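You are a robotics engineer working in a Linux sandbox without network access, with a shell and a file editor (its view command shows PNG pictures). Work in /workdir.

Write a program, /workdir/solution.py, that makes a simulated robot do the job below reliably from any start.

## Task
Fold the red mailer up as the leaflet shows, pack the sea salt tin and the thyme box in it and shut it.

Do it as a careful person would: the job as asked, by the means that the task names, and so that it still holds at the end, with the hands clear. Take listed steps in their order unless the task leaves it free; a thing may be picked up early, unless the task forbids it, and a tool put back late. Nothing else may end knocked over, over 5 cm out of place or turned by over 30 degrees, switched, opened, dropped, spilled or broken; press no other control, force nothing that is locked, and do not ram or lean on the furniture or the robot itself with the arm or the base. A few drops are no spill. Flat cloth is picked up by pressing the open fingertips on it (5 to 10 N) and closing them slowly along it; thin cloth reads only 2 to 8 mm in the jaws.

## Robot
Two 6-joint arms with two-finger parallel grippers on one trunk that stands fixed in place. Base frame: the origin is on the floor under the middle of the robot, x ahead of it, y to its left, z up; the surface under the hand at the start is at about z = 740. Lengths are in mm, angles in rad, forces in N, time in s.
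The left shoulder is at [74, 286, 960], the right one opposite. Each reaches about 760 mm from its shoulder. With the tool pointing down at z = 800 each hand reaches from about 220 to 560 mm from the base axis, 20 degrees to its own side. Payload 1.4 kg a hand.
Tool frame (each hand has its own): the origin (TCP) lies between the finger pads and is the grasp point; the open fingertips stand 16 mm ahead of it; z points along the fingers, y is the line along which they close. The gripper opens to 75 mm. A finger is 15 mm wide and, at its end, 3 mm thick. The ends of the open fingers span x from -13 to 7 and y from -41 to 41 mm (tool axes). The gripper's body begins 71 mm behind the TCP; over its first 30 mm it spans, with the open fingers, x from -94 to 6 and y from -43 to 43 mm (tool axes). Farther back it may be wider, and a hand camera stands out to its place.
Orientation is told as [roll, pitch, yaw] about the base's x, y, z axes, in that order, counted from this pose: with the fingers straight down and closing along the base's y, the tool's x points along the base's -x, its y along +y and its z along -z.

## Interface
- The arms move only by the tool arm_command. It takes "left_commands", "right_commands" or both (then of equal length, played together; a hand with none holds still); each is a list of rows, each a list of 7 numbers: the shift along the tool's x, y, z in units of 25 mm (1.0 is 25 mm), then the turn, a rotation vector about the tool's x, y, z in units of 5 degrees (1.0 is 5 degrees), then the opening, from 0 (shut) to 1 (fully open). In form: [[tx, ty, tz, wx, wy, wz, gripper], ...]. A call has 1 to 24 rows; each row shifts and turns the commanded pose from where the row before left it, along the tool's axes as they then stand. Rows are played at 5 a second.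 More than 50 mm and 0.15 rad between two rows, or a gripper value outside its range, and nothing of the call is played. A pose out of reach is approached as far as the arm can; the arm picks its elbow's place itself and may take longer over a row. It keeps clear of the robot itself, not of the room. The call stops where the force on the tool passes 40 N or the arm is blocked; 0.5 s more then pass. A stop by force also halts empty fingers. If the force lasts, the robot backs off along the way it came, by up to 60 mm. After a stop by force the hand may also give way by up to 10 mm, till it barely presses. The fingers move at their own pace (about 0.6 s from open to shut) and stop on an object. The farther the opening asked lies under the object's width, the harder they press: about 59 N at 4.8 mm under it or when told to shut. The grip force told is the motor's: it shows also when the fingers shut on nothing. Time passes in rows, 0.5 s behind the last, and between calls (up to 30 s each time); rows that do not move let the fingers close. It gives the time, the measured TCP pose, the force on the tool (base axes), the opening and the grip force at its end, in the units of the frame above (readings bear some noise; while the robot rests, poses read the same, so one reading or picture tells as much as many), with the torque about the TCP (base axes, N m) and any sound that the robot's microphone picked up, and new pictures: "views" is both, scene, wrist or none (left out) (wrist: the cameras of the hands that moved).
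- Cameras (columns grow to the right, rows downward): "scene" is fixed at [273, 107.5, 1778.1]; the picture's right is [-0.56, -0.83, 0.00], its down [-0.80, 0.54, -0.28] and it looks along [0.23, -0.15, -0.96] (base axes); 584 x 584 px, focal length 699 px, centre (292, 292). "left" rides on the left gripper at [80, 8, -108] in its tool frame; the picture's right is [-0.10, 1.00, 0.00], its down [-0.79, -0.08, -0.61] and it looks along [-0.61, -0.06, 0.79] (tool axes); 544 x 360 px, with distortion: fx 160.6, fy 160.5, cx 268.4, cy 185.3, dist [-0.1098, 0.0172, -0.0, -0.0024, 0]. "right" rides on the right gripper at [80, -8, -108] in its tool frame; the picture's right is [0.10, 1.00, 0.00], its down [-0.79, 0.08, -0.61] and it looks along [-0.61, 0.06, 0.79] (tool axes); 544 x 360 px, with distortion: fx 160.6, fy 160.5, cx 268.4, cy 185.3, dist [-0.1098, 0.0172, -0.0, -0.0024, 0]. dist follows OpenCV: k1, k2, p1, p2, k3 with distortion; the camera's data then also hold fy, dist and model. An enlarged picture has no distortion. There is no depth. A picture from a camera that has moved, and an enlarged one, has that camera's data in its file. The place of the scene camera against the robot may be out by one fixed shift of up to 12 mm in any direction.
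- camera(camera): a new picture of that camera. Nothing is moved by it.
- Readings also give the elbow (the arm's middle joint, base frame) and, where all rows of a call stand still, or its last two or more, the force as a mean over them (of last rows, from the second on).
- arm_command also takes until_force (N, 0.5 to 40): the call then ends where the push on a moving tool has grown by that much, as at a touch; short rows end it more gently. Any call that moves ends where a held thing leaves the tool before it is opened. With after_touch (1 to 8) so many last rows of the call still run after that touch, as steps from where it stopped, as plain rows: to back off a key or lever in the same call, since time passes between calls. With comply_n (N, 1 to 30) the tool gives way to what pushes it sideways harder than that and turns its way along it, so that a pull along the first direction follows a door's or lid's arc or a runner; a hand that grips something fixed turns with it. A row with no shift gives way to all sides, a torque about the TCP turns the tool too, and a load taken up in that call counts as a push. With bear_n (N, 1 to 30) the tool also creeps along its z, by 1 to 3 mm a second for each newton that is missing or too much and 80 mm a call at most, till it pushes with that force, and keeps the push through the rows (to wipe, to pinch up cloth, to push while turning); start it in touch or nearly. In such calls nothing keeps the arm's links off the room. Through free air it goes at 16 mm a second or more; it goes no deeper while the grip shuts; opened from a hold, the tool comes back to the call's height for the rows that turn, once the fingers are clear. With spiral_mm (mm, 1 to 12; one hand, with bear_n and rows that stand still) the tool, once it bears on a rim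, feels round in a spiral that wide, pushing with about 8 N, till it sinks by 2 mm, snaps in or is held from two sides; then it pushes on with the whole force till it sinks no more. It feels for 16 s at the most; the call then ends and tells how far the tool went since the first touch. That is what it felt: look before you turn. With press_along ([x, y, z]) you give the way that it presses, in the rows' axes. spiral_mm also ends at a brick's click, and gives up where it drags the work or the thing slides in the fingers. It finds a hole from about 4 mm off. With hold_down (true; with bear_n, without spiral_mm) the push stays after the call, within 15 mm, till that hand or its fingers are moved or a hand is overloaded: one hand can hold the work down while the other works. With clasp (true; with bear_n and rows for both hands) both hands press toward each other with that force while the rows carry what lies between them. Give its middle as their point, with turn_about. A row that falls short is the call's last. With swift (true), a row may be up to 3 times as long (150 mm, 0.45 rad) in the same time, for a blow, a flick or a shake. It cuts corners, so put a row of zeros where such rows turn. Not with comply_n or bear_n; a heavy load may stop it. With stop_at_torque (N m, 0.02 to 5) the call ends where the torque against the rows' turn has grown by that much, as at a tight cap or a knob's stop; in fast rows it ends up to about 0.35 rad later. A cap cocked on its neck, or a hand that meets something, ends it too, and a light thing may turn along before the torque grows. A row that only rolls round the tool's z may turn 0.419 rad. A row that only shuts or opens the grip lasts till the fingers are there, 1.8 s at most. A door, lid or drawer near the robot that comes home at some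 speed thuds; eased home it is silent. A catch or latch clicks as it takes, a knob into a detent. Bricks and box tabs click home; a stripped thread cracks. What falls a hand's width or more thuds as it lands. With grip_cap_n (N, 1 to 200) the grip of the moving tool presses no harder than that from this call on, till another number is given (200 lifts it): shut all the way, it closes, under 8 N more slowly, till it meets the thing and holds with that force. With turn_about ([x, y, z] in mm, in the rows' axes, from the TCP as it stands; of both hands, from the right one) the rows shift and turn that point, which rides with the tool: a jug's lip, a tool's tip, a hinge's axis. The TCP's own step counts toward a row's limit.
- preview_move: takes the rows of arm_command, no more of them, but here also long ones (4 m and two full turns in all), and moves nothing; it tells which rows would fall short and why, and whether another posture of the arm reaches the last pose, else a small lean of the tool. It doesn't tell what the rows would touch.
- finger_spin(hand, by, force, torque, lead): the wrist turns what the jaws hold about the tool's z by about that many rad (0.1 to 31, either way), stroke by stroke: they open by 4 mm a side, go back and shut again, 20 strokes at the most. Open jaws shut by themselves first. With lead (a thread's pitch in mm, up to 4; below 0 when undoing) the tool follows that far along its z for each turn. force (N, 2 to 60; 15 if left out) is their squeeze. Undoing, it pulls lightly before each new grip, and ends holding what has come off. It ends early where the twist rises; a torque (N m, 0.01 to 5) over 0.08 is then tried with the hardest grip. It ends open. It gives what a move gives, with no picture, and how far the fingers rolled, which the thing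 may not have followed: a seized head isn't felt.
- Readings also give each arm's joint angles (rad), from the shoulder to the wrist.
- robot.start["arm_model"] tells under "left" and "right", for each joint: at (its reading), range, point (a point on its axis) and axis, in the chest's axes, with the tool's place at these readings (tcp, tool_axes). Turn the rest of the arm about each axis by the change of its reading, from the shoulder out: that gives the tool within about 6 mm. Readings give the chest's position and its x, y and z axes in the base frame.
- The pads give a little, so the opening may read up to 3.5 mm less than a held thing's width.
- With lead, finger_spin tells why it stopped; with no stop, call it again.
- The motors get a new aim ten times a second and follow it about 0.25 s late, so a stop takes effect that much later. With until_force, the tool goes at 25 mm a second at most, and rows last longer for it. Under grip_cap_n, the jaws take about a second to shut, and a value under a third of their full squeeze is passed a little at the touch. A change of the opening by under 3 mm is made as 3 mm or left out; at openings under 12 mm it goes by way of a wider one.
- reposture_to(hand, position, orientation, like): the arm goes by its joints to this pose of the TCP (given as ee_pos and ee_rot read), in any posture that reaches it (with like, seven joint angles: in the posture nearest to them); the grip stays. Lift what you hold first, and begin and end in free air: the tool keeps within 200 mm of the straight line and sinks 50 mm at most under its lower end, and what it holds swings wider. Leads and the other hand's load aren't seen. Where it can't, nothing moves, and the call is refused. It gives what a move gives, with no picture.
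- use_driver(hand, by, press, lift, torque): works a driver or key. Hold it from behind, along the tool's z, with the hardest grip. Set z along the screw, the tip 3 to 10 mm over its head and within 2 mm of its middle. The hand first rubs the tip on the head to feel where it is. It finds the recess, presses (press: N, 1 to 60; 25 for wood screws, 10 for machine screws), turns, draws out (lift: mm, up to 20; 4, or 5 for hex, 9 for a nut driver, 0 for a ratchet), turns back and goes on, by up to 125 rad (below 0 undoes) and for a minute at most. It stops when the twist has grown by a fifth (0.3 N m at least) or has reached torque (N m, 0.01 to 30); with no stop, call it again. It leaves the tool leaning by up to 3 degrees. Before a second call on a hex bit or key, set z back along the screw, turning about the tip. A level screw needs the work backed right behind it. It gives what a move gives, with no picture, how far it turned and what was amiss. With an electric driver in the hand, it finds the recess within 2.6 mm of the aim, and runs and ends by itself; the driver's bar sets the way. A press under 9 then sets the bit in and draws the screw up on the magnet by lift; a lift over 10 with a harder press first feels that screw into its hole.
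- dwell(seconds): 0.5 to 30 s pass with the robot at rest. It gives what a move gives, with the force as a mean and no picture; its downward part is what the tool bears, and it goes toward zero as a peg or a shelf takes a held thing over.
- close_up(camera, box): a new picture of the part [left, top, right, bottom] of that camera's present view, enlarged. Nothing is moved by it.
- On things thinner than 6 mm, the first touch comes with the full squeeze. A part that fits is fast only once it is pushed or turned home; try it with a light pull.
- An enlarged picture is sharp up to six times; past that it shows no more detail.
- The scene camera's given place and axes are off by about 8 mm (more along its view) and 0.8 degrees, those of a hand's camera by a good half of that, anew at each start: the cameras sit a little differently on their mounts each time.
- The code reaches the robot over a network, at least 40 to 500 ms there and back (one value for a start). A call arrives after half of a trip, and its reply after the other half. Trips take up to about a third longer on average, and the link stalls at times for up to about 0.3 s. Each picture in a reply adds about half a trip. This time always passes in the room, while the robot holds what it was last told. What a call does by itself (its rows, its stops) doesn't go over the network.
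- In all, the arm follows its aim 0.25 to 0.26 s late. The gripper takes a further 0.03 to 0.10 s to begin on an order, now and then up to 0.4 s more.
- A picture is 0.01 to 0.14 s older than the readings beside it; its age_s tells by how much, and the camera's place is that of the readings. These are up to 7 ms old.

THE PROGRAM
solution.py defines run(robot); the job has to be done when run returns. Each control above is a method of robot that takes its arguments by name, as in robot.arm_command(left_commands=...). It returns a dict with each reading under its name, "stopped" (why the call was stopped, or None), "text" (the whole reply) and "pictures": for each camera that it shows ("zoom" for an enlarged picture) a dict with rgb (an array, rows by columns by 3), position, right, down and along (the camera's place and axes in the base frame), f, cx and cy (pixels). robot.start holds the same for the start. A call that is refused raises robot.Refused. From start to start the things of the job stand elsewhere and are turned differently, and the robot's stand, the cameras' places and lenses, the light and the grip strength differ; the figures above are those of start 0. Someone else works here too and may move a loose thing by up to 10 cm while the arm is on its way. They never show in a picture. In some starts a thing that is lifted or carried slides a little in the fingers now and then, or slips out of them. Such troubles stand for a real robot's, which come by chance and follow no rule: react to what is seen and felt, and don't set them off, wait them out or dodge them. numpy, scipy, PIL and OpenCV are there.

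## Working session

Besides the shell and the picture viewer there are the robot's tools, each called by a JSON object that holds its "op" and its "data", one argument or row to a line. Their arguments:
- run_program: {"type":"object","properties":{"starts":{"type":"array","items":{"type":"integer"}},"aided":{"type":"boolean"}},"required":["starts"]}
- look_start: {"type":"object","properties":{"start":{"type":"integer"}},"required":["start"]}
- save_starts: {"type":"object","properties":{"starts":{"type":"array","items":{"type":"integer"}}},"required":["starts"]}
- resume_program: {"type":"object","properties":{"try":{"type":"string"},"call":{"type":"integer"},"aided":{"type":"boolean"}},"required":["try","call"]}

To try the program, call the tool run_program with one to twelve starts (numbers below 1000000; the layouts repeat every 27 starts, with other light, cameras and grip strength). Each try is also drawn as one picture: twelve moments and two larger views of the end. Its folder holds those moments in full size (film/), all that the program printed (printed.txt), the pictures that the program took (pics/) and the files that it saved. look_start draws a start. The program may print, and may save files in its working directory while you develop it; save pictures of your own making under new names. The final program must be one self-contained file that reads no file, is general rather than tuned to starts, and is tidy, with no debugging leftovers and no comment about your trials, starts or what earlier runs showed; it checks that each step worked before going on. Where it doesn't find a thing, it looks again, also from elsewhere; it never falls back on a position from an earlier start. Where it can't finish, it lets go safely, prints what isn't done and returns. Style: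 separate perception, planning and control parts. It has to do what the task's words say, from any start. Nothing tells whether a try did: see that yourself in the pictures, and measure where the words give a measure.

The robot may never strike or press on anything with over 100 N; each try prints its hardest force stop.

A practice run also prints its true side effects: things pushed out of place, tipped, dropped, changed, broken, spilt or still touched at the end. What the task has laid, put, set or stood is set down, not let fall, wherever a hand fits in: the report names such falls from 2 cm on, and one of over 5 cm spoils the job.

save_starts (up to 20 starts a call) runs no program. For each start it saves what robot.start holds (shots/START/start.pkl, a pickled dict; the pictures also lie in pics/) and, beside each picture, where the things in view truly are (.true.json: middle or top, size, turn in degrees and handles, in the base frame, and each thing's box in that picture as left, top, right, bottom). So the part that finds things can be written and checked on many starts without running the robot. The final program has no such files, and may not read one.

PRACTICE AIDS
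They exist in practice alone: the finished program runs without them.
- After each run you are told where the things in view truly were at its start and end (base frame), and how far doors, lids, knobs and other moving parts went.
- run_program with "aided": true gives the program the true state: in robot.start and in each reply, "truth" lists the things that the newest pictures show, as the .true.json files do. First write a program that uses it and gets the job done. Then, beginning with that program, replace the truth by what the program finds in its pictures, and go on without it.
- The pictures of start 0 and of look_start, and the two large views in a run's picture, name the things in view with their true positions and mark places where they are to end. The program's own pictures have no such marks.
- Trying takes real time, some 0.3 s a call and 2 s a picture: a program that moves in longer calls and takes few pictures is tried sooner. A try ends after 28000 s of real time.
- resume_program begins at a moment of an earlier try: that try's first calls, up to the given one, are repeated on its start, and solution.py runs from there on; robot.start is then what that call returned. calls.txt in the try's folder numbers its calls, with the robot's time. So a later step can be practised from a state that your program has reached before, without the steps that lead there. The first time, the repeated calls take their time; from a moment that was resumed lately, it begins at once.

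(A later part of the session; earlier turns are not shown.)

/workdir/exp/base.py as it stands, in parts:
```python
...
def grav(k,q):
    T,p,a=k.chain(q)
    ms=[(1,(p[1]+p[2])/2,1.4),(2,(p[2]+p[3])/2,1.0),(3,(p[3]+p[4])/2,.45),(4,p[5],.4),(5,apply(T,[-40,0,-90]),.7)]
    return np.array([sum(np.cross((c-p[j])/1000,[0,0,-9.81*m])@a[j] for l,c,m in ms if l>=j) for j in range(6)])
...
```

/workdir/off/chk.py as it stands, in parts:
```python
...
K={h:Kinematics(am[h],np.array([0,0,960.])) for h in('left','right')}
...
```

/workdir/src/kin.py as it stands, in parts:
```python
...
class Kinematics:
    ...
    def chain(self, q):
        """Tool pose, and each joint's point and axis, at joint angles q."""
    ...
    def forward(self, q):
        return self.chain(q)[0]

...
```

{"op": "run_program", "data": {
  "starts": [9,36,4],
  "aided": true
}}

```text
start 9: the program ran to its end; ended at 265 s after 168 calls; force stops 0; side effects: none; picture: runs/017_start9/film.png
truly, at the start (base frame, mm): red mailer middle [419.0, -27.0, 741.0], turned -90.0 degrees; sea salt tin middle [388.0, 271.0, 749.0], turned 149.0 degrees; red mailer inside top [423.0, -27.0, 743.0], turned -90.0 degrees; thyme box middle [570.0, -241.0, 749.0], turned -82.0 degrees; grooved side middle [339.0, -555.0, 764.0], turned 90.0 degrees; red mailer left front ear middle [337.0, 81.0, 741.0], turned to -0.0 degrees (shut 90.0, open 0.0); grooved side middle [410.0, -555.0, 764.0], turned -90.0 degrees; red mailer left inner wall middle [419.0, 159.0, 741.0], turned to 0.0 degrees (shut 90.0, open 0.0); red mailer left wall top middle [419.0, 126.0, 741.0], turned to 0.0 degrees (shut 90.0, open 0.0); red mailer left outer wall middle [419.0, 92.0, 741.0], turned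 to -0.0 degrees (shut 90.0, open 0.0); red mailer front wall middle [336.0, -27.0, 741.0], turned to 0.0 degrees (shut 90.0, open 0.0); red mailer left back ear middle [501.0, 81.0, 741.0], turned to 0.0 degrees (shut 90.0, open 0.0); carved tile middle [499.0, -540.0, 748.0], turned -96.0 degrees; carved tile middle [499.0, -620.0, 748.0], turned -86.0 degrees; red mailer back wall middle [502.0, -27.0, 741.0], turned to -0.0 degrees (shut 90.0, open 0.0); red mailer right inner wall middle [419.0, -213.0, 741.0], turned to 0.0 degrees (shut 90.0, open 0.0)
truly, at the end (base frame, mm): red mailer middle [419.0, -27.0, 741.0], turned -90.0 degrees; sea salt tin middle [388.0, 271.0, 749.0], turned 149.0 degrees; red mailer inside top [423.0, -27.0, 743.0], turned -90.0 degrees; thyme box middle [570.0, -241.0, 749.0], turned -82.0 degrees; red mailer right inner wall middle [419.0, -213.0, 741.0], turned to 0.0 degrees (shut 90.0, open 0.0); red mailer right wall top middle [419.0, -180.0, 741.0], turned to 0.0 degrees (shut 90.0, open 0.0); red mailer right outer wall middle [419.0, -146.0, 741.0], turned to -0.0 degrees (shut 90.0, open 0.0); red mailer right back ear middle [501.0, -135.0, 741.0], turned to 0.0 degrees (shut 90.0, open 0.0); red mailer right front ear middle [337.0, -135.0, 741.0], turned to -0.0 degrees (shut 90.0, open 0.0); red mailer left inner wall middle [419.0, 159.0, 741.0], turned to 0.0 degrees (shut 90.0, open 0.0); red mailer right lid wing middle [584.0, -126.0, 741.0], turned to 0.0 degrees (shut 90.0, open 0.0); red mailer left wall top middle [419.0, 126.0, 741.0], turned to 0.0 degrees (shut 90.0, open 0.0); red mailer back wall middle [502.0, -27.0, 741.0], turned to -0.0 degrees (shut 90.0, open 0.0); red mailer left front ear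 middle [337.0, 81.0, 741.0], turned to -0.0 degrees (shut 90.0, open 0.0); red mailer front wall middle [336.0, -27.0, 741.0], turned to 0.0 degrees (shut 90.0, open 0.0); red mailer left outer wall middle [419.0, 92.0, 741.0], turned to -0.0 degrees (shut 90.0, open 0.0)
truly, parts that move: red mailer left front ear turns from 90 (shut) to 0 (open) degrees: -0 at the start, -0 to -0 on the way, -0 at the end; red mailer left inner wall turns from 90 (shut) to 0 (open) degrees: 0 at the start, 0 to 0 on the way, 0 at the end; red mailer left wall top turns from 90 (shut) to 0 (open) degrees: 0 at the start, 0 to 0 on the way, 0 at the end; red mailer left outer wall turns from 90 (shut) to 0 (open) degrees: -0 at the start, -0 to -0 on the way, -0 at the end; red mailer front wall turns from 90 (shut) to 0 (open) degrees: 0 at the start, 0 to 0 on the way, 0 at the end; red mailer left back ear turns from 90 (shut) to 0 (open) degrees: 0 at the start, 0 to 0 on the way, 0 at the end; red mailer back wall turns from 90 (shut) to 0 (open) degrees: -0 at the start, -0 to -0 on the way, -0 at the end; red mailer right inner wall turns from 90 (shut) to 0 (open) degrees: 0 at the start, 0 to 0 on the way, 0 at the end

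start 36: the program ran to its end; ended at 267 s after 168 calls; force stops 0; side effects: none; picture: runs/017_start36/film.png
truly, at the start (base frame, mm): red mailer middle [419.0, -27.0, 741.0], turned -90.0 degrees; sea salt tin middle [388.0, 271.0, 749.0], turned 149.0 degrees; red mailer inside top [423.0, -27.0, 743.0], turned -90.0 degrees; thyme box middle [570.0, -241.0, 749.0], turned -82.0 degrees; grooved side middle [339.0, -555.0, 764.0], turned 90.0 degrees; grooved side middle [410.0, -555.0, 764.0], turned -90.0 degrees; red mailer left inner wall middle [419.0, 159.0, 741.0], turned to 0.0 degrees (shut 90.0, open 0.0); red mailer left wall top middle [419.0, 126.0, 741.0], turned to 0.0 degrees (shut 90.0, open 0.0); red mailer left front ear middle [337.0, 81.0, 741.0], turned to -0.0 degrees (shut 90.0, open 0.0); red mailer left outer wall middle [419.0, 92.0, 741.0], turned to -0.0 degrees (shut 90.0, open 0.0); carved tile middle [499.0, -540.0, 748.0], turned -96.0 degrees; red mailer left back ear middle [501.0, 81.0, 741.0], turned to 0.0 degrees (shut 90.0, open 0.0); carved tile middle [499.0, -620.0, 748.0], turned -86.0 degrees; red mailer front wall middle [336.0, -27.0, 741.0], turned to 0.0 degrees (shut 90.0, open 0.0); carved tile middle [579.0, -580.0, 748.0], turned -88.0 degrees; red mailer left lid wing middle [584.0, 73.0, 741.0], turned to 0.0 degrees (shut 90.0, open 0.0)
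truly, at the end (base frame, mm): red mailer middle [419.0, -27.0, 741.0], turned -90.0 degrees; sea salt tin middle [388.0, 271.0, 749.0], turned 149.0 degrees; red mailer inside top [423.0, -27.0, 743.0], turned -90.0 degrees; thyme box middle [570.0, -241.0, 749.0], turned -82.0 degrees; red mailer right inner wall middle [419.0, -213.0, 741.0], turned to 0.0 degrees (shut 90.0, open 0.0); red mailer right wall top middle [419.0, -180.0, 741.0], turned to 0.0 degrees (shut 90.0, open 0.0); red mailer right outer wall middle [419.0, -146.0, 741.0], turned to -0.0 degrees (shut 90.0, open 0.0); red mailer right back ear middle [501.0, -135.0, 741.0], turned to 0.0 degrees (shut 90.0, open 0.0); red mailer right front ear middle [337.0, -135.0, 741.0], turned to -0.0 degrees (shut 90.0, open 0.0); red mailer left inner wall middle [419.0, 159.0, 741.0], turned to 0.0 degrees (shut 90.0, open 0.0); red mailer right lid wing middle [584.0, -126.0, 741.0], turned to 0.0 degrees (shut 90.0, open 0.0); red mailer left wall top middle [419.0, 126.0, 741.0], turned to 0.0 degrees (shut 90.0, open 0.0); red mailer back wall middle [502.0, -27.0, 741.0], turned to -0.0 degrees (shut 90.0, open 0.0); red mailer left front ear middle [337.0, 81.0, 741.0], turned to -0.0 degrees (shut 90.0, open 0.0); red mailer front wall middle [336.0, -27.0, 741.0], turned to 0.0 degrees (shut 90.0, open 0.0); red mailer left outer wall middle [419.0, 92.0, 741.0], turned to -0.0 degrees (shut 90.0, open 0.0)
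truly, parts that move: red mailer left inner wall turns from 90 (shut) to 0 (open) degrees: 0 at the start, 0 to 0 on the way, 0 at the end; red mailer left wall top turns from 90 (shut) to 0 (open) degrees: 0 at the start, 0 to 0 on the way, 0 at the end; red mailer left front ear turns from 90 (shut) to 0 (open) degrees: -0 at the start, -0 to -0 on the way, -0 at the end; red mailer left outer wall turns from 90 (shut) to 0 (open) degrees: -0 at the start, -0 to -0 on the way, -0 at the end; red mailer left back ear turns from 90 (shut) to 0 (open) degrees: 0 at the start, 0 to 0 on the way, 0 at the end; red mailer front wall turns from 90 (shut) to 0 (open) degrees: 0 at the start, 0 to 0 on the way, 0 at the end; red mailer left lid wing turns from 90 (shut) to 0 (open) degrees: 0 at the start, 0 to 0 on the way, 0 at the end; red mailer right inner wall turns from 90 (shut) to 0 (open) degrees: 0 at the start, 0 to 0 on the way, 0 at the end

start 4: the program ran to its end; ended at 252 s after 168 calls; force stops 0; side effects: none; picture: runs/017_start4/film.png
truly, at the start (base frame, mm): red mailer middle [416.0, 174.0, 741.0], turned -148.0 degrees; sea salt tin middle [316.0, 347.0, 749.0], turned 97.0 degrees; red mailer inside top [419.0, 170.0, 743.0], turned -148.0 degrees; thyme box middle [511.0, -260.0, 749.0], turned -115.0 degrees; grooved side middle [410.0, -455.0, 764.0], turned -90.0 degrees; grooved side middle [340.0, -455.0, 764.0], turned 90.0 degrees; carved tile middle [500.0, -440.0, 748.0], turned -96.0 degrees; carved tile middle [500.0, -520.0, 748.0], turned -86.0 degrees; red mailer front wall middle [372.0, 244.0, 741.0], turned to 0.0 degrees (shut 90.0, open 0.0); red mailer right front ear middle [282.0,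 185.0, 741.0], turned to -0.0 degrees (shut 90.0, open 0.0); red mailer right outer wall middle [316.0, 110.0, 741.0], turned to -0.0 degrees (shut 90.0, open 0.0); carved tile middle [580.0, -480.0, 748.0], turned -88.0 degrees; red mailer right wall top middle [287.0, 92.0, 741.0], turned to 0.0 degrees (shut 90.0, open 0.0); red mailer left front ear middle [464.0, 300.0, 741.0], turned to -0.0 degrees (shut 90.0, open 0.0); red mailer right inner wall middle [259.0, 74.0, 741.0], turned to 0.0 degrees (shut 90.0, open 0.0); red mailer left outer wall middle [517.0, 238.0, 741.0], turned to -0.0 degrees (shut 90.0, open 0.0)
truly, at the end (base frame, mm): red mailer middle [416.0, 174.0, 741.0], turned -148.0 degrees; sea salt tin middle [316.0, 347.0, 749.0], turned 97.0 degrees; red mailer inside top [419.0, 170.0, 743.0], turned -148.0 degrees; thyme box middle [511.0, -260.0, 749.0], turned -115.0 degrees; red mailer front wall middle [372.0, 244.0, 741.0], turned to 0.0 degrees (shut 90.0, open 0.0); red mailer right front ear middle [282.0, 185.0, 741.0], turned to -0.0 degrees (shut 90.0, open 0.0); red mailer left front ear middle [464.0, 300.0, 741.0], turned to -0.0 degrees (shut 90.0, open 0.0); red mailer right outer wall middle [316.0, 110.0, 741.0], turned to -0.0 degrees (shut 90.0, open 0.0); red mailer right lid wing middle [421.0, -19.0, 741.0], turned to 0.0 degrees (shut 90.0, open 0.0); red mailer right wall top middle [287.0, 92.0, 741.0], turned to 0.0 degrees (shut 90.0, open 0.0); red mailer tuck flap middle [546.0, -31.0, 741.0], turned to -0.0 degrees (shut 90.0, open 0.0); red mailer left outer wall middle [517.0, 238.0, 741.0], turned to -0.0 degrees (shut 90.0, open 0.0); red mailer right inner wall middle [259.0, 74.0, 741.0], turned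 to 0.0 degrees (shut 90.0, open 0.0); red mailer back wall middle [461.0, 104.0, 741.0], turned to -0.0 degrees (shut 90.0, open 0.0); red mailer right back ear middle [369.0, 47.0, 741.0], turned to 0.0 degrees (shut 90.0, open 0.0); red mailer left wall top middle [545.0, 256.0, 741.0], turned to 0.0 degrees (shut 90.0, open 0.0)
truly, parts that move: red mailer front wall turns from 90 (shut) to 0 (open) degrees: 0 at the start, 0 to 0 on the way, 0 at the end; red mailer right front ear turns from 90 (shut) to 0 (open) degrees: -0 at the start, -0 to -0 on the way, -0 at the end; red mailer right outer wall turns from 90 (shut) to 0 (open) degrees: -0 at the start, -0 to -0 on the way, -0 at the end; red mailer right wall top turns from 90 (shut) to 0 (open) degrees: 0 at the start, 0 to 0 on the way, 0 at the end; red mailer left front ear turns from 90 (shut) to 0 (open) degrees: -0 at the start, -0 to -0 on the way, -0 at the end; red mailer right inner wall turns from 90 (shut) to 0 (open) degrees: 0 at the start, 0 to 0 on the way, 0 at the end; red mailer left outer wall turns from 90 (shut) to 0 (open) degrees: -0 at the start, -0 to -0 on the way, -0 at the end; red mailer back wall turns from 90 (shut) to 0 (open) degrees: -0 at the start, -0 to -0 on the way, -0 at the end
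```

```bash
cd /workdir; cat > off/fr.py <<'E'
exec(open('/workdir/off/chk.py').read())
exec(open('/workdir/exp/base.py').read().split('class Rig')[0])
for st in (9,36,4):
  L=pickle.load(open(f'runs/017_start{st}/log.pkl','rb'))
  for h in ('left','right'):
    C=np.array([l[h][0] for l in L]); Q=np.array([l[h][1] for l in L]); D=(C-Q)*1000; G=np.array([grav(K[h],q) for q in Q])
    S=np.sign(np.diff(C,axis=0,prepend=C[:1])); k=np.arange(len(L))%12
    print(st,h,'creep',np.abs(D[k==1]-D[k==0]).mean(0).round(1),'small steps',(np.diff(Q,axis=0,prepend=Q[:1])*S*1000)[k>=8].mean(0).round(1))
    m=(k>=2)&(k<=7)
    for j in range(6):
        A=np.c_[S[m,j],S[m,j]*(abs(G[m,j])-abs(G[m,j]).mean()),np.ones(m.sum()),G[m,j]-G[m,j].mean(),S[m,j]*(k[m]>=6)]
        c=np.linalg.lstsq(A,D[m,j],rcond=1e-6)[0]; print('   j',j,'band %.1f +%.1f/Nm bias %.1f +%.1f/Nm slow %.1f'%tuple(c),'meanG %.1f'%G[m,j].mean(),'res %.1f'%(A@c-D[m,j]).std())
L=pickle.load(open(f'runs/017_start9/log.pkl','rb'))
for l in L[12:24]: print(((l['left'][0]-l['left'][1])*1000).round(1),round(l['t'],1))
E
python3 off/fr.py
```

```text
9 left creep [0.5 1.  1.8 6.4 4.2 4.4] small steps [1.8 2.6 3.  1.9 2.1 2.3]
   j 0 band 7.8 +0.0/Nm bias 1.8 +0.0/Nm slow 1.3 meanG 0.0 res 2.4
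   j 1 band 21.5 +2.2/Nm bias -4.7 +-0.5/Nm slow 1.2 meanG 8.2 res 3.8
   j 2 band 17.3 +3.3/Nm bias -2.0 +-0.6/Nm slow -0.3 meanG 5.0 res 5.4
   j 3 band 19.7 +7.4/Nm bias -1.4 +-1.0/Nm slow -2.4 meanG 0.3 res 4.1
   j 4 band 19.0 +11.0/Nm bias -0.3 +-10.5/Nm slow -1.8 meanG 0.0 res 2.5
   j 5 band 17.0 +55.1/Nm bias 0.8 +-44.7/Nm slow -2.7 meanG -0.0 res 3.1
9 right creep [0.6 1.3 1.8 4.6 3.8 5.7] small steps [2.1 2.2 2.4 2.5 2.3 2.4]
   j 0 band 7.0 +0.0/Nm bias 0.2 +0.0/Nm slow 1.4 meanG 0.0 res 2.7
   j 1 band 23.6 +2.2/Nm bias -8.7 +0.1/Nm slow 0.6 meanG 8.3 res 4.0
   j 2 band 17.9 +4.3/Nm bias 2.0 +-4.0/Nm slow -0.9 meanG 5.0 res 5.5
   j 3 band 17.6 +1.5/Nm bias 0.0 +3.4/Nm slow -2.5 meanG 0.3 res 4.4
   j 4 band 17.7 +13.3/Nm bias 2.2 +-9.2/Nm slow -2.1 meanG 0.0 res 2.4
   j 5 band 15.9 +-3.5/Nm bias 1.0 +-4.8/Nm slow -3.1 meanG -0.0 res 3.6
36 left creep [0.7 1.1 1.8 5.6 4.6 4.9] small steps [1.7 1.9 2.5 2.3 2.1 2.3]
   j 0 band 8.6 +0.0/Nm bias 2.0 +0.0/Nm slow 1.3 meanG 0.0 res 2.4
   j 1 band 22.5 +2.2/Nm bias -5.4 +-0.3/Nm slow -0.0 meanG 8.2 res 3.3
   j 2 band 17.5 +2.6/Nm bias -2.6 +0.6/Nm slow 1.4 meanG 4.9 res 4.6
   j 3 band 20.1 +3.7/Nm bias 0.2 +-0.6/Nm slow -1.6 meanG 0.3 res 3.9
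   j 4 band 18.6 +8.5/Nm bias -0.1 +-13.5/Nm slow -1.8 meanG 0.0 res 2.8
   j 5 band 16.9 +-9.9/Nm bias 2.4 +62.8/Nm slow -2.8 meanG -0.0 res 2.0
36 right creep [0.6 1.8 2.5 5.2 6.  6.3] small steps [1.9 2.3 2.4 2.5 2.2 2.4]
   j 0 band 6.9 +-0.0/Nm bias 1.4 +0.0/Nm slow 1.6 meanG 0.0 res 2.1
   j 1 band 24.2 +2.3/Nm bias -5.0 +-0.6/Nm slow 0.6 meanG 8.2 res 3.2
   j 2 band 17.6 +1.3/Nm bias -0.1 +-4.3/Nm slow -0.4 meanG 5.0 res 4.8
   j 3 band 17.9 +3.1/Nm bias -0.2 +3.0/Nm slow -2.9 meanG 0.3 res 3.7
   j 4 band 18.0 +8.6/Nm bias 1.2 +-8.5/Nm slow -2.5 meanG 0.0 res 2.5
   j 5 band 16.1 +-19.1/Nm bias 1.3 +-25.4/Nm slow -3.0 meanG -0.0 res 2.3
4 left creep [0.5 1.2 1.8 4.6 4.  3.7] small steps [2.2 2.1 2.3 2.6 2.6 2.7]
   j 0 band 6.2 +0.0/Nm bias 2.4 +0.0/Nm slow 1.8 meanG 0.0 res 2.6
   j 1 band 23.9 +2.0/Nm bias -5.9 +-1.2/Nm slow 0.6 meanG 8.2 res 2.9
   j 2 band 15.3 +0.9/Nm bias 0.9 +-0.3/Nm slow 0.8 meanG 5.0 res 4.6
   j 3 band 17.0 +4.2/Nm bias -2.4 +-1.4/Nm slow -1.5 meanG 0.3 res 3.0
   j 4 band 18.7 +10.7/Nm bias 1.1 +-11.7/Nm slow -1.7 meanG 0.0 res 1.9
   j 5 band 15.8 +14.1/Nm bias 2.1 +174.5/Nm slow -2.4 meanG -0.0 res 2.9
4 right creep [0.4 1.2 1.8 5.1 4.5 6. ] small steps [1.9 2.3 2.5 2.5 2.5 2.5]
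   j 0 band 6.9 +-0.0/Nm bias 1.6 +0.0/Nm slow 1.7 meanG 0.0 res 2.4
   j 1 band 23.5 +2.1/Nm bias -5.5 +-0.3/Nm slow 1.7 meanG 8.2 res 3.4
   j 2 band 17.8 +1.9/Nm bias -5.3 +2.2/Nm slow -0.3 meanG 5.0 res 4.2
   j 3 band 19.7 +1.9/Nm bias 2.6 +2.2/Nm slow -2.1 meanG 0.3 res 4.1
   j 4 band 15.4 +15.8/Nm bias 0.4 +-7.9/Nm slow -2.2 meanG 0.0 res 2.4
   j 5 band 17.6 +3.6/Nm bias 2.0 +-45.0/Nm slow -1.2 meanG -0.0 res 2.7
[ 12.   19.8 -17.3 -10.4 -15.5 -18.8] 22.6
[ 11.9  19.  -16.4 -10.7 -15.3 -13.8] 23.5
[ -9.4 -30.9  19.7  12.1  15.2  17.5] 24.8
[  8.7  20.9 -19.4 -18.6 -16.9 -17.1] 26.0
[ -3.2  21.3   7.9 -17.5  14.7  18.7] 27.3
[  4.9 -31.4 -15.2  12.1 -20.7 -13.8] 28.8
[  8.8  24.8 -26.3  18.  -20.   10.1] 31.4
[ -7.6 -28.9   9.5 -12.6  14.2 -14.1] 34.3
[-10.  -28.5  10.3 -13.5  14.5 -16.5] 35.1
[-10.3 -24.2   6.2 -11.9  14.4 -11.7] 36.0
[-12.1 -25.2   7.4 -12.2  14.7 -11.5] 36.9
[ -8.3 -27.9   9.9 -14.7  14.7  -9.7] 37.9
```

```bash
cd /workdir; cat > off/fr2.py <<'E'
exec(open('/workdir/off/chk.py').read())
L=pickle.load(open(f'runs/017_start9/log.pkl','rb')); h='left'
for i in list(range(31,36))+list(range(43,48))+list(range(55,60)):
    a,b=L[i-1][h],L[i][h]
    dc=K[h].forward(b[0])[:3,3]-K[h].forward(a[0])[:3,3]; dm=K[h].forward(b[1])[:3,3]-K[h].forward(a[1])[:3,3]
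    print(i%12,dc.round(1),dm.round(1),((b[0]-a[0])*1000).round(0),((b[1]-a[1])*1000).round(1),((np.array(b[2])-a[2])*1000)[K[h].USED].round(0),((b[0]-b[1])*1000).round(0))
print(np.std([l[h][1]-np.array(l[h][2])[K[h].USED] for l in L],axis=0)*1000)
E
python3 off/fr2.py
```

```text
7 [ -5.8 -24.    6.7] [ -5.7 -14.3  -2.6] [ 60. -60.  60. -60. -60. -60.] [ 40.4  -8.2  28.2 -28.4 -25.2 -29.9] [ 40.  -8.  30. -29. -24. -32.] [ 11. -32.  18. -18. -20. -15.]
8 [-0.2 -0.8  0.2] [ 0.1 -0.5 -0.1] [ 2. -2.  2. -2. -2. -2.] [ 1.8  1.8 -2.2  1.2 -0.4 -2.2] [ 2.  0.  0.  0. -2.  0.] [ 11. -36.  22. -22. -21. -15.]
9 [-0.2 -0.8  0.2] [-0.1 -0.7 -0.1] [ 2. -2.  2. -2. -2. -2.] [-0.1 -4.8  7.6 -8.9 -6.  -3.9] [ 0. -2.  5. -7. -5. -5.] [ 13. -33.  17. -15. -17. -13.]
10 [-0.2 -0.8  0.2] [-0.3 -1.3  0.7] [ 2. -2.  2. -2. -2. -2.] [ 4.  -5.   3.4 -3.3 -1.3 -1.4] [ 3. -7.  3. -4. -2. -2.] [ 11. -30.  15. -13. -18. -13.]
11 [-0.2 -0.8  0.2] [-0.6 -0.6  0.9] [ 2. -2.  2. -2. -2. -2.] [ 0.7 -5.2  4.6 -1.8 -3.1 -0.8] [ 2. -2.  2.  0. -2.  0.] [ 13. -27.  13. -14. -17. -15.]
7 [-36.4 -28.5  -1. ] [-14.2 -18.6   0.5] [ 60. -60.  60.  60. -60.  60.] [ 40.  -20.8  21.5  17.1 -32.9  29.9] [ 42. -23.  23.  18. -33.  31.] [ 11. -26.  21.  17. -13.  17.]
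8 [-1.3 -0.9 -0. ] [-2.5 -1.7  0. ] [ 2. -2.  2.  2. -2.  2.] [ 5.8 -8.   9.1 -2.1  0.7  5.4] [ 3. -5.  7.  0.  0.  4.] [  8. -20.  13.  21. -16.  13.]
9 [-1.3 -0.9 -0. ] [-1.5 -0.8  0.1] [ 2. -2.  2.  2. -2.  2.] [ 2.  -4.3  4.3  0.5 -1.6  2.4] [ 4. -5.  4.  0.  0.  3.] [  8. -18.  11.  22. -16.  13.]
10 [-1.3 -0.9 -0. ] [-2.1 -0.8 -0.4] [ 2. -2.  2.  2. -2.  2.] [ 3.6 -0.9 -0.3  8.9  0.9  0.9] [ 3. -2.  1.  7.  0.  2.] [  6. -19.  13.  16. -19.  14.]
11 [-1.3 -0.9 -0. ] [ 0.1 -0.8  1.3] [ 2. -2.  2.  2. -2.  2.] [ 0.5 -5.2  2.6 -3.2 -2.4  5.9] [ 0. -5.  0.  0. -4.  5.] [  7. -16.  13.  21. -18.  10.]
7 [ 25.2 -17.9  -9.9] [  8.3 -15.    1. ] [ 60.  60. -60. -60.  60.  60.] [ 43.1   7.  -17.7 -26.5  23.3  29. ] [ 43.   7. -15. -28.  22.  29.] [ 10.  26. -27. -16.  16.  17.]
8 [ 0.8 -0.7 -0.3] [ 0.9  0.2 -1.3] [ 2.  2. -2. -2.  2.  2.] [ 0.3  5.3 -3.5 -0.5  2.9  1.9] [ 0.  5. -4.  0.  4.  2.] [ 11.  22. -25. -18.  15.  17.]
9 [ 0.8 -0.7 -0.3] [ 1.6 -0.3 -0.2] [ 2.  2. -2. -2.  2.  2.] [ 0.7  4.9 -6.7  0.3  1.2  2.6] [ 0.  4. -7. -1.  0.  2.] [ 12.  20. -20. -20.  16.  16.]
10 [ 0.8 -0.7 -0.3] [ 1.9 -0.5 -0. ] [ 2.  2. -2. -2.  2.  2.] [ 0.8  4.9 -7.2 -0.8 -0.2  0.8] [ 2.  5. -7.  0.  0.  0.] [ 14.  17. -15. -21.  18.  18.]
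11 [ 0.8 -0.7 -0.3] [ 1.  -1.3  0.2] [ 2.  2. -2. -2.  2.  2.] [ 3.2  1.8 -3.5 -1.3  1.1  3.1] [ 2.  2. -2. -2.  2.  5.] [ 13.  17. -14. -22.  19.  17.]
[0.73 0.9  1.23 1.16 0.89 0.92]
```

```bash
cd /workdir; cat > off/fr3.py <<'E'
exec(open('/workdir/off/chk.py').read())
for st in (9,4):
  L=pickle.load(open(f'runs/017_start{st}/log.pkl','rb'))
  for h in('left','right'):
    A=[];B=[]
    for l in L:
        c,q,_,F,Mo=l[h]; T,p,a=K[h].chain(q)
        A.append(-(np.cross(a,(T[:3,3]-p)/1000)@F+a@Mo)); B.append(c-q)
    A=np.array(A);B=np.array(B); k=(A*B).sum(0)/(B*B).sum(0); print(k,((A/k-B)*1000).mean(0),((A/k-B)*1000).std(0))
E
python3 off/fr3.py; cat exp/cal1.py; cat exp/cal2.py
```

```text
[ 37.35   1.5  110.73   9.73   3.21   8.7 ] [ -1.31 -92.67  -0.41  -2.94 -16.27   1.44] [ 11.07 689.94  10.18 157.62  76.79  14.15]
[ 40.86   6.76  99.37 -18.05   3.6    4.15] [ -1.31 -15.73  -3.27  -5.81   1.49  -2.89] [ 10.5  156.38  12.19  84.38  71.79  28.99]
[ 30.36   3.71 106.03   8.94   4.15   8.67] [ -1.95 -33.39  -3.36  -0.62 -13.53  -0.25] [ 14.92 246.6   11.05 171.33  53.76  13.74]
[ 42.48   6.71 101.21 -16.18   2.49   4.25] [ -1.25 -16.51   4.62 -11.34  -3.34  -3.65] [ 10.22 157.33  11.84  94.19 108.58  28.76]
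import pickle,sys
exec(open('/workdir/src/kin.py').read()+open('/workdir/src/blank.py').read())
from scipy.ndimage import map_coordinates
np.set_printoptions(precision=3,suppress=True,linewidth=200)
_,EP,EN=cut_edges(5)
def proj(p,c):
    z=np.maximum(c[...,2],1e-3);x=c[...,0]/z;y=c[...,1]/z
    if 'dist' in p:
        k1,k2,p1,p2,k3=p['dist'];r=np.minimum(x*x+y*y,9);k=1+k1*r+k2*r*r
        x,y=x*k+2*p1*x*y+p2*(r+2*x*x),y*k+p1*(r+2*y*y)+2*p2*x*y
    return np.stack([p['cx']+p['f']*x,p['cy']+p.get('fy',p['f'])*y],-1)-.5
def campose(p): return pose(Rotation.from_matrix(np.stack([p['right'],p['down'],p['along']],1)).as_matrix(),p['position'])
def fit(p,C):
    im=cv2.GaussianBlur(p['rgb'].astype('f'),(0,0),.7); R,G,B=im.transpose(2,0,1)
    red=(R-2*G+B)/(R+G+40)
    H,W=red.shape
    for reach in (24,16,10,6,4,3,3,3):
        T=inverse(C); P=EP.copy(); P[((C[:3,3]-P)*EN).sum(1)>0,2]=0
        c=apply(T,P); a=proj(p,c); t=proj(p,apply(T,P+np.cross(Z,EN)))-a; o=proj(p,apply(T,P+EN))-a
        n=np.stack([t[:,1],-t[:,0]],1); n/=np.linalg.norm(n,axis=1)[:,None]+1e-9; n*=np.sign((n*o).sum(1))[:,None]
        ok=(c[:,2]>30)&(a>4).all(1)&(a[:,0]<W-5)&(a[:,1]<H-5)&(np.hypot(c[:,0],c[:,1])<2.4*c[:,2])
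        s=np.arange(-reach-3,reach+3.01,.5); xy=a[:,None]+s[None,:,None]*n[:,None]
        pr=map_coordinates(red,[xy[...,1],xy[...,0]],order=1,mode='nearest'); pg=map_coordinates(G,[xy[...,1],xy[...,0]],order=1,mode='nearest')
        gr=pg[:,7:-5]-pg[:,5:-7]
        good=(pr[:,:-12]>.2)&(pr[:,12:]<.12)&(pg[:,12:]>pg[:,:-12]+25)
        sc=np.where(good,gr,0); k=np.clip(sc.argmax(1),1,sc.shape[1]-2); i=np.arange(len(k)); ok&=sc[i,k]>4
        y0,y1,y2=gr[i,k-1],gr[i,k],gr[i,k+1]; d=s[k+6]+.5*np.clip(.5*(y0-y2)/(y0-2*y1+y2-1e-6),-1,1)
        if ok.sum()<30: return None
        P,n,tg=P[ok],n[ok],(a+n*d[:,None])[ok]
        for it in range(3):
            f=lambda x:((proj(p,apply(inverse(C@pose(rotvec(x[3:]/200),x[:3])),P))-tg)*n).sum(1)
            r=f(np.zeros(6)); J=np.stack([(f(e*.01)-r)/.01 for e in np.eye(6)],1); w=1/(1+(r/(reach/5))**2)
            A=J.T@(J*w[:,None])+np.eye(6)*1e-2; x=-np.linalg.solve(A,J.T@(r*w)); C=C@pose(rotvec(x[3:]/200),x[:3])
    return C,len(P),np.median(abs(r)),np.sqrt(np.diag(np.linalg.inv(A))).max(),(P,n,tg)
if __name__=='__main__':
  M=pose(turn(Z,-90),[419,-27,740]); out={}
  for st in (9,36,63):
    out[st]=[]
    for e in pickle.load(open(f'/workdir/runs/007_start{st}/data.pkl','rb'))[1:]:
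        h=e['h'];p=e['r']['pictures'][h]; C0=campose(p); f=fit(p,inverse(M)@C0)
        if f is None: continue
        C=M@f[0]; T0=read_pose(e['move'],h); mount=inverse(T0)@C0; T=C@inverse(mount)
        if st==9 and h=='left': print(h,f[1],'%.2f %.2f'%f[2:4],(T[:3,3]-T0[:3,3]).round(1),np.degrees(rotlog(T0[:3,:3].T@T[:3,:3])).round(1),mount[:3,3].round(1))
        out[st].append(dict(h=h,C0=C0,C=C,n=f[1],res=f[2],sd=f[3],obs=f[4],move=e['move'],cmd=e['cmd'],aim=e['aim'],ff=e['ff'],p={k:v for k,v in p.items() if k!='rgb'}))
  pickle.dump(out,open('/workdir/exp/cal1.pkl','wb'))
from cal1 import *
from scipy.optimize import least_squares
np.set_printoptions(precision=2,suppress=True,linewidth=200)
s=pickle.load(open('/workdir/shots/0/start.pkl','rb'))
K={h:Kinematics(s['arm_model'][h],np.array([0,0,960.])) for h in('left','right')}
MO={}
for h in K:
    ms=[]
    for i in range(27):
        t=pickle.load(open(f'/workdir/shots/{i}/start.pkl','rb')); ms.append(inverse(read_pose(t,h))@campose(t['pictures'][h]))
    ms=np.array(ms); MO[h]=pose(Rotation.from_matrix(ms[:,:3,:3]).mean().as_matrix(),ms[:,:3,3].mean(0)); print(h,MO[h][:3].round(4).tolist(),ms[:,:3,3].std(0))
def grav(k,q):
    T,p,a=k.chain(q)
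    ms=[(1,(p[1]+p[2])/2,1.4),(2,(p[2]+p[3])/2,1.0),(3,(p[3]+p[4])/2,.45),(4,p[5],.4),(5,apply(T,[-40,0,-90]),.7)]
    return np.array([sum(np.cross((c-p[j])/1000,[0,0,-9.81*m])@a[j] for l,c,m in ms if l>=j) for j in range(6)])
out=pickle.load(open('/workdir/exp/cal1.pkl','rb'))
for st in out:
  for h in K:
    D=[d for d in out[st] if d['h']==h and d['res']<.3 and d['sd']<1.5]; k=K[h]
    Q=[k.solve(d['C0']@inverse(MO[h]))[0] for d in D]; G=[grav(k,q) for q in Q]
    rows=[];ys=[]
    for d,q,g in zip(D,Q,G):
        T,p,a=k.chain(q); E=d['C']@inverse(MO[h]); y=np.r_[E[:3,3]-T[:3,3],rotlog(E[:3,:3]@T[:3,:3].T)*200]
        J=np.vstack([np.cross(a,T[:3,3]-p).T,a.T*200])/1000
        C=T@MO[h]; R=C[:3,:3]
        Jm=np.block([[T[:3,:3],np.cross(R.T,T[:3,3]-C[:3,3]).T/1000],[np.zeros((3,3)),R*.2]])
        Jb=np.zeros((6,4)); Jb[:3,:3]=np.eye(3); Jb[:,3]=np.r_[np.cross(Z,T[:3,3]-[419,-27,0]),Z*200]/1000
        rows.append(dict(o=J,m=Jm,g=(J*g)[:,1:5],s=(J*np.tanh(g/.05))[:,3:],b=J*np.sign(d['ff']),base=Jb,sin=J*np.sin(q),cos=J*np.cos(q))); ys.append(y)
    y=np.concatenate(ys); print('==',st,h,len(D),'raw',np.sqrt((y.reshape(-1,6)**2).mean(0)))
    for keys in (['o','m'],['o','m','g'],['o','m','g','s','b'],['o','m','g','s','b','base']):
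        A=np.vstack([np.hstack([r[kk] for kk in keys]) for r in rows]); x=np.linalg.solve(A.T@A+np.eye(A.shape[1])*1e-3,A.T@y)
        e=(y-A@x).reshape(-1,6); print(keys,e.std(0))
        if len(keys)==5:
            i=0
            for kk in keys: n=rows[0][kk].shape[1]; print('    ',kk,x[i:i+n].round(1),end=''); i+=n
            print()
```

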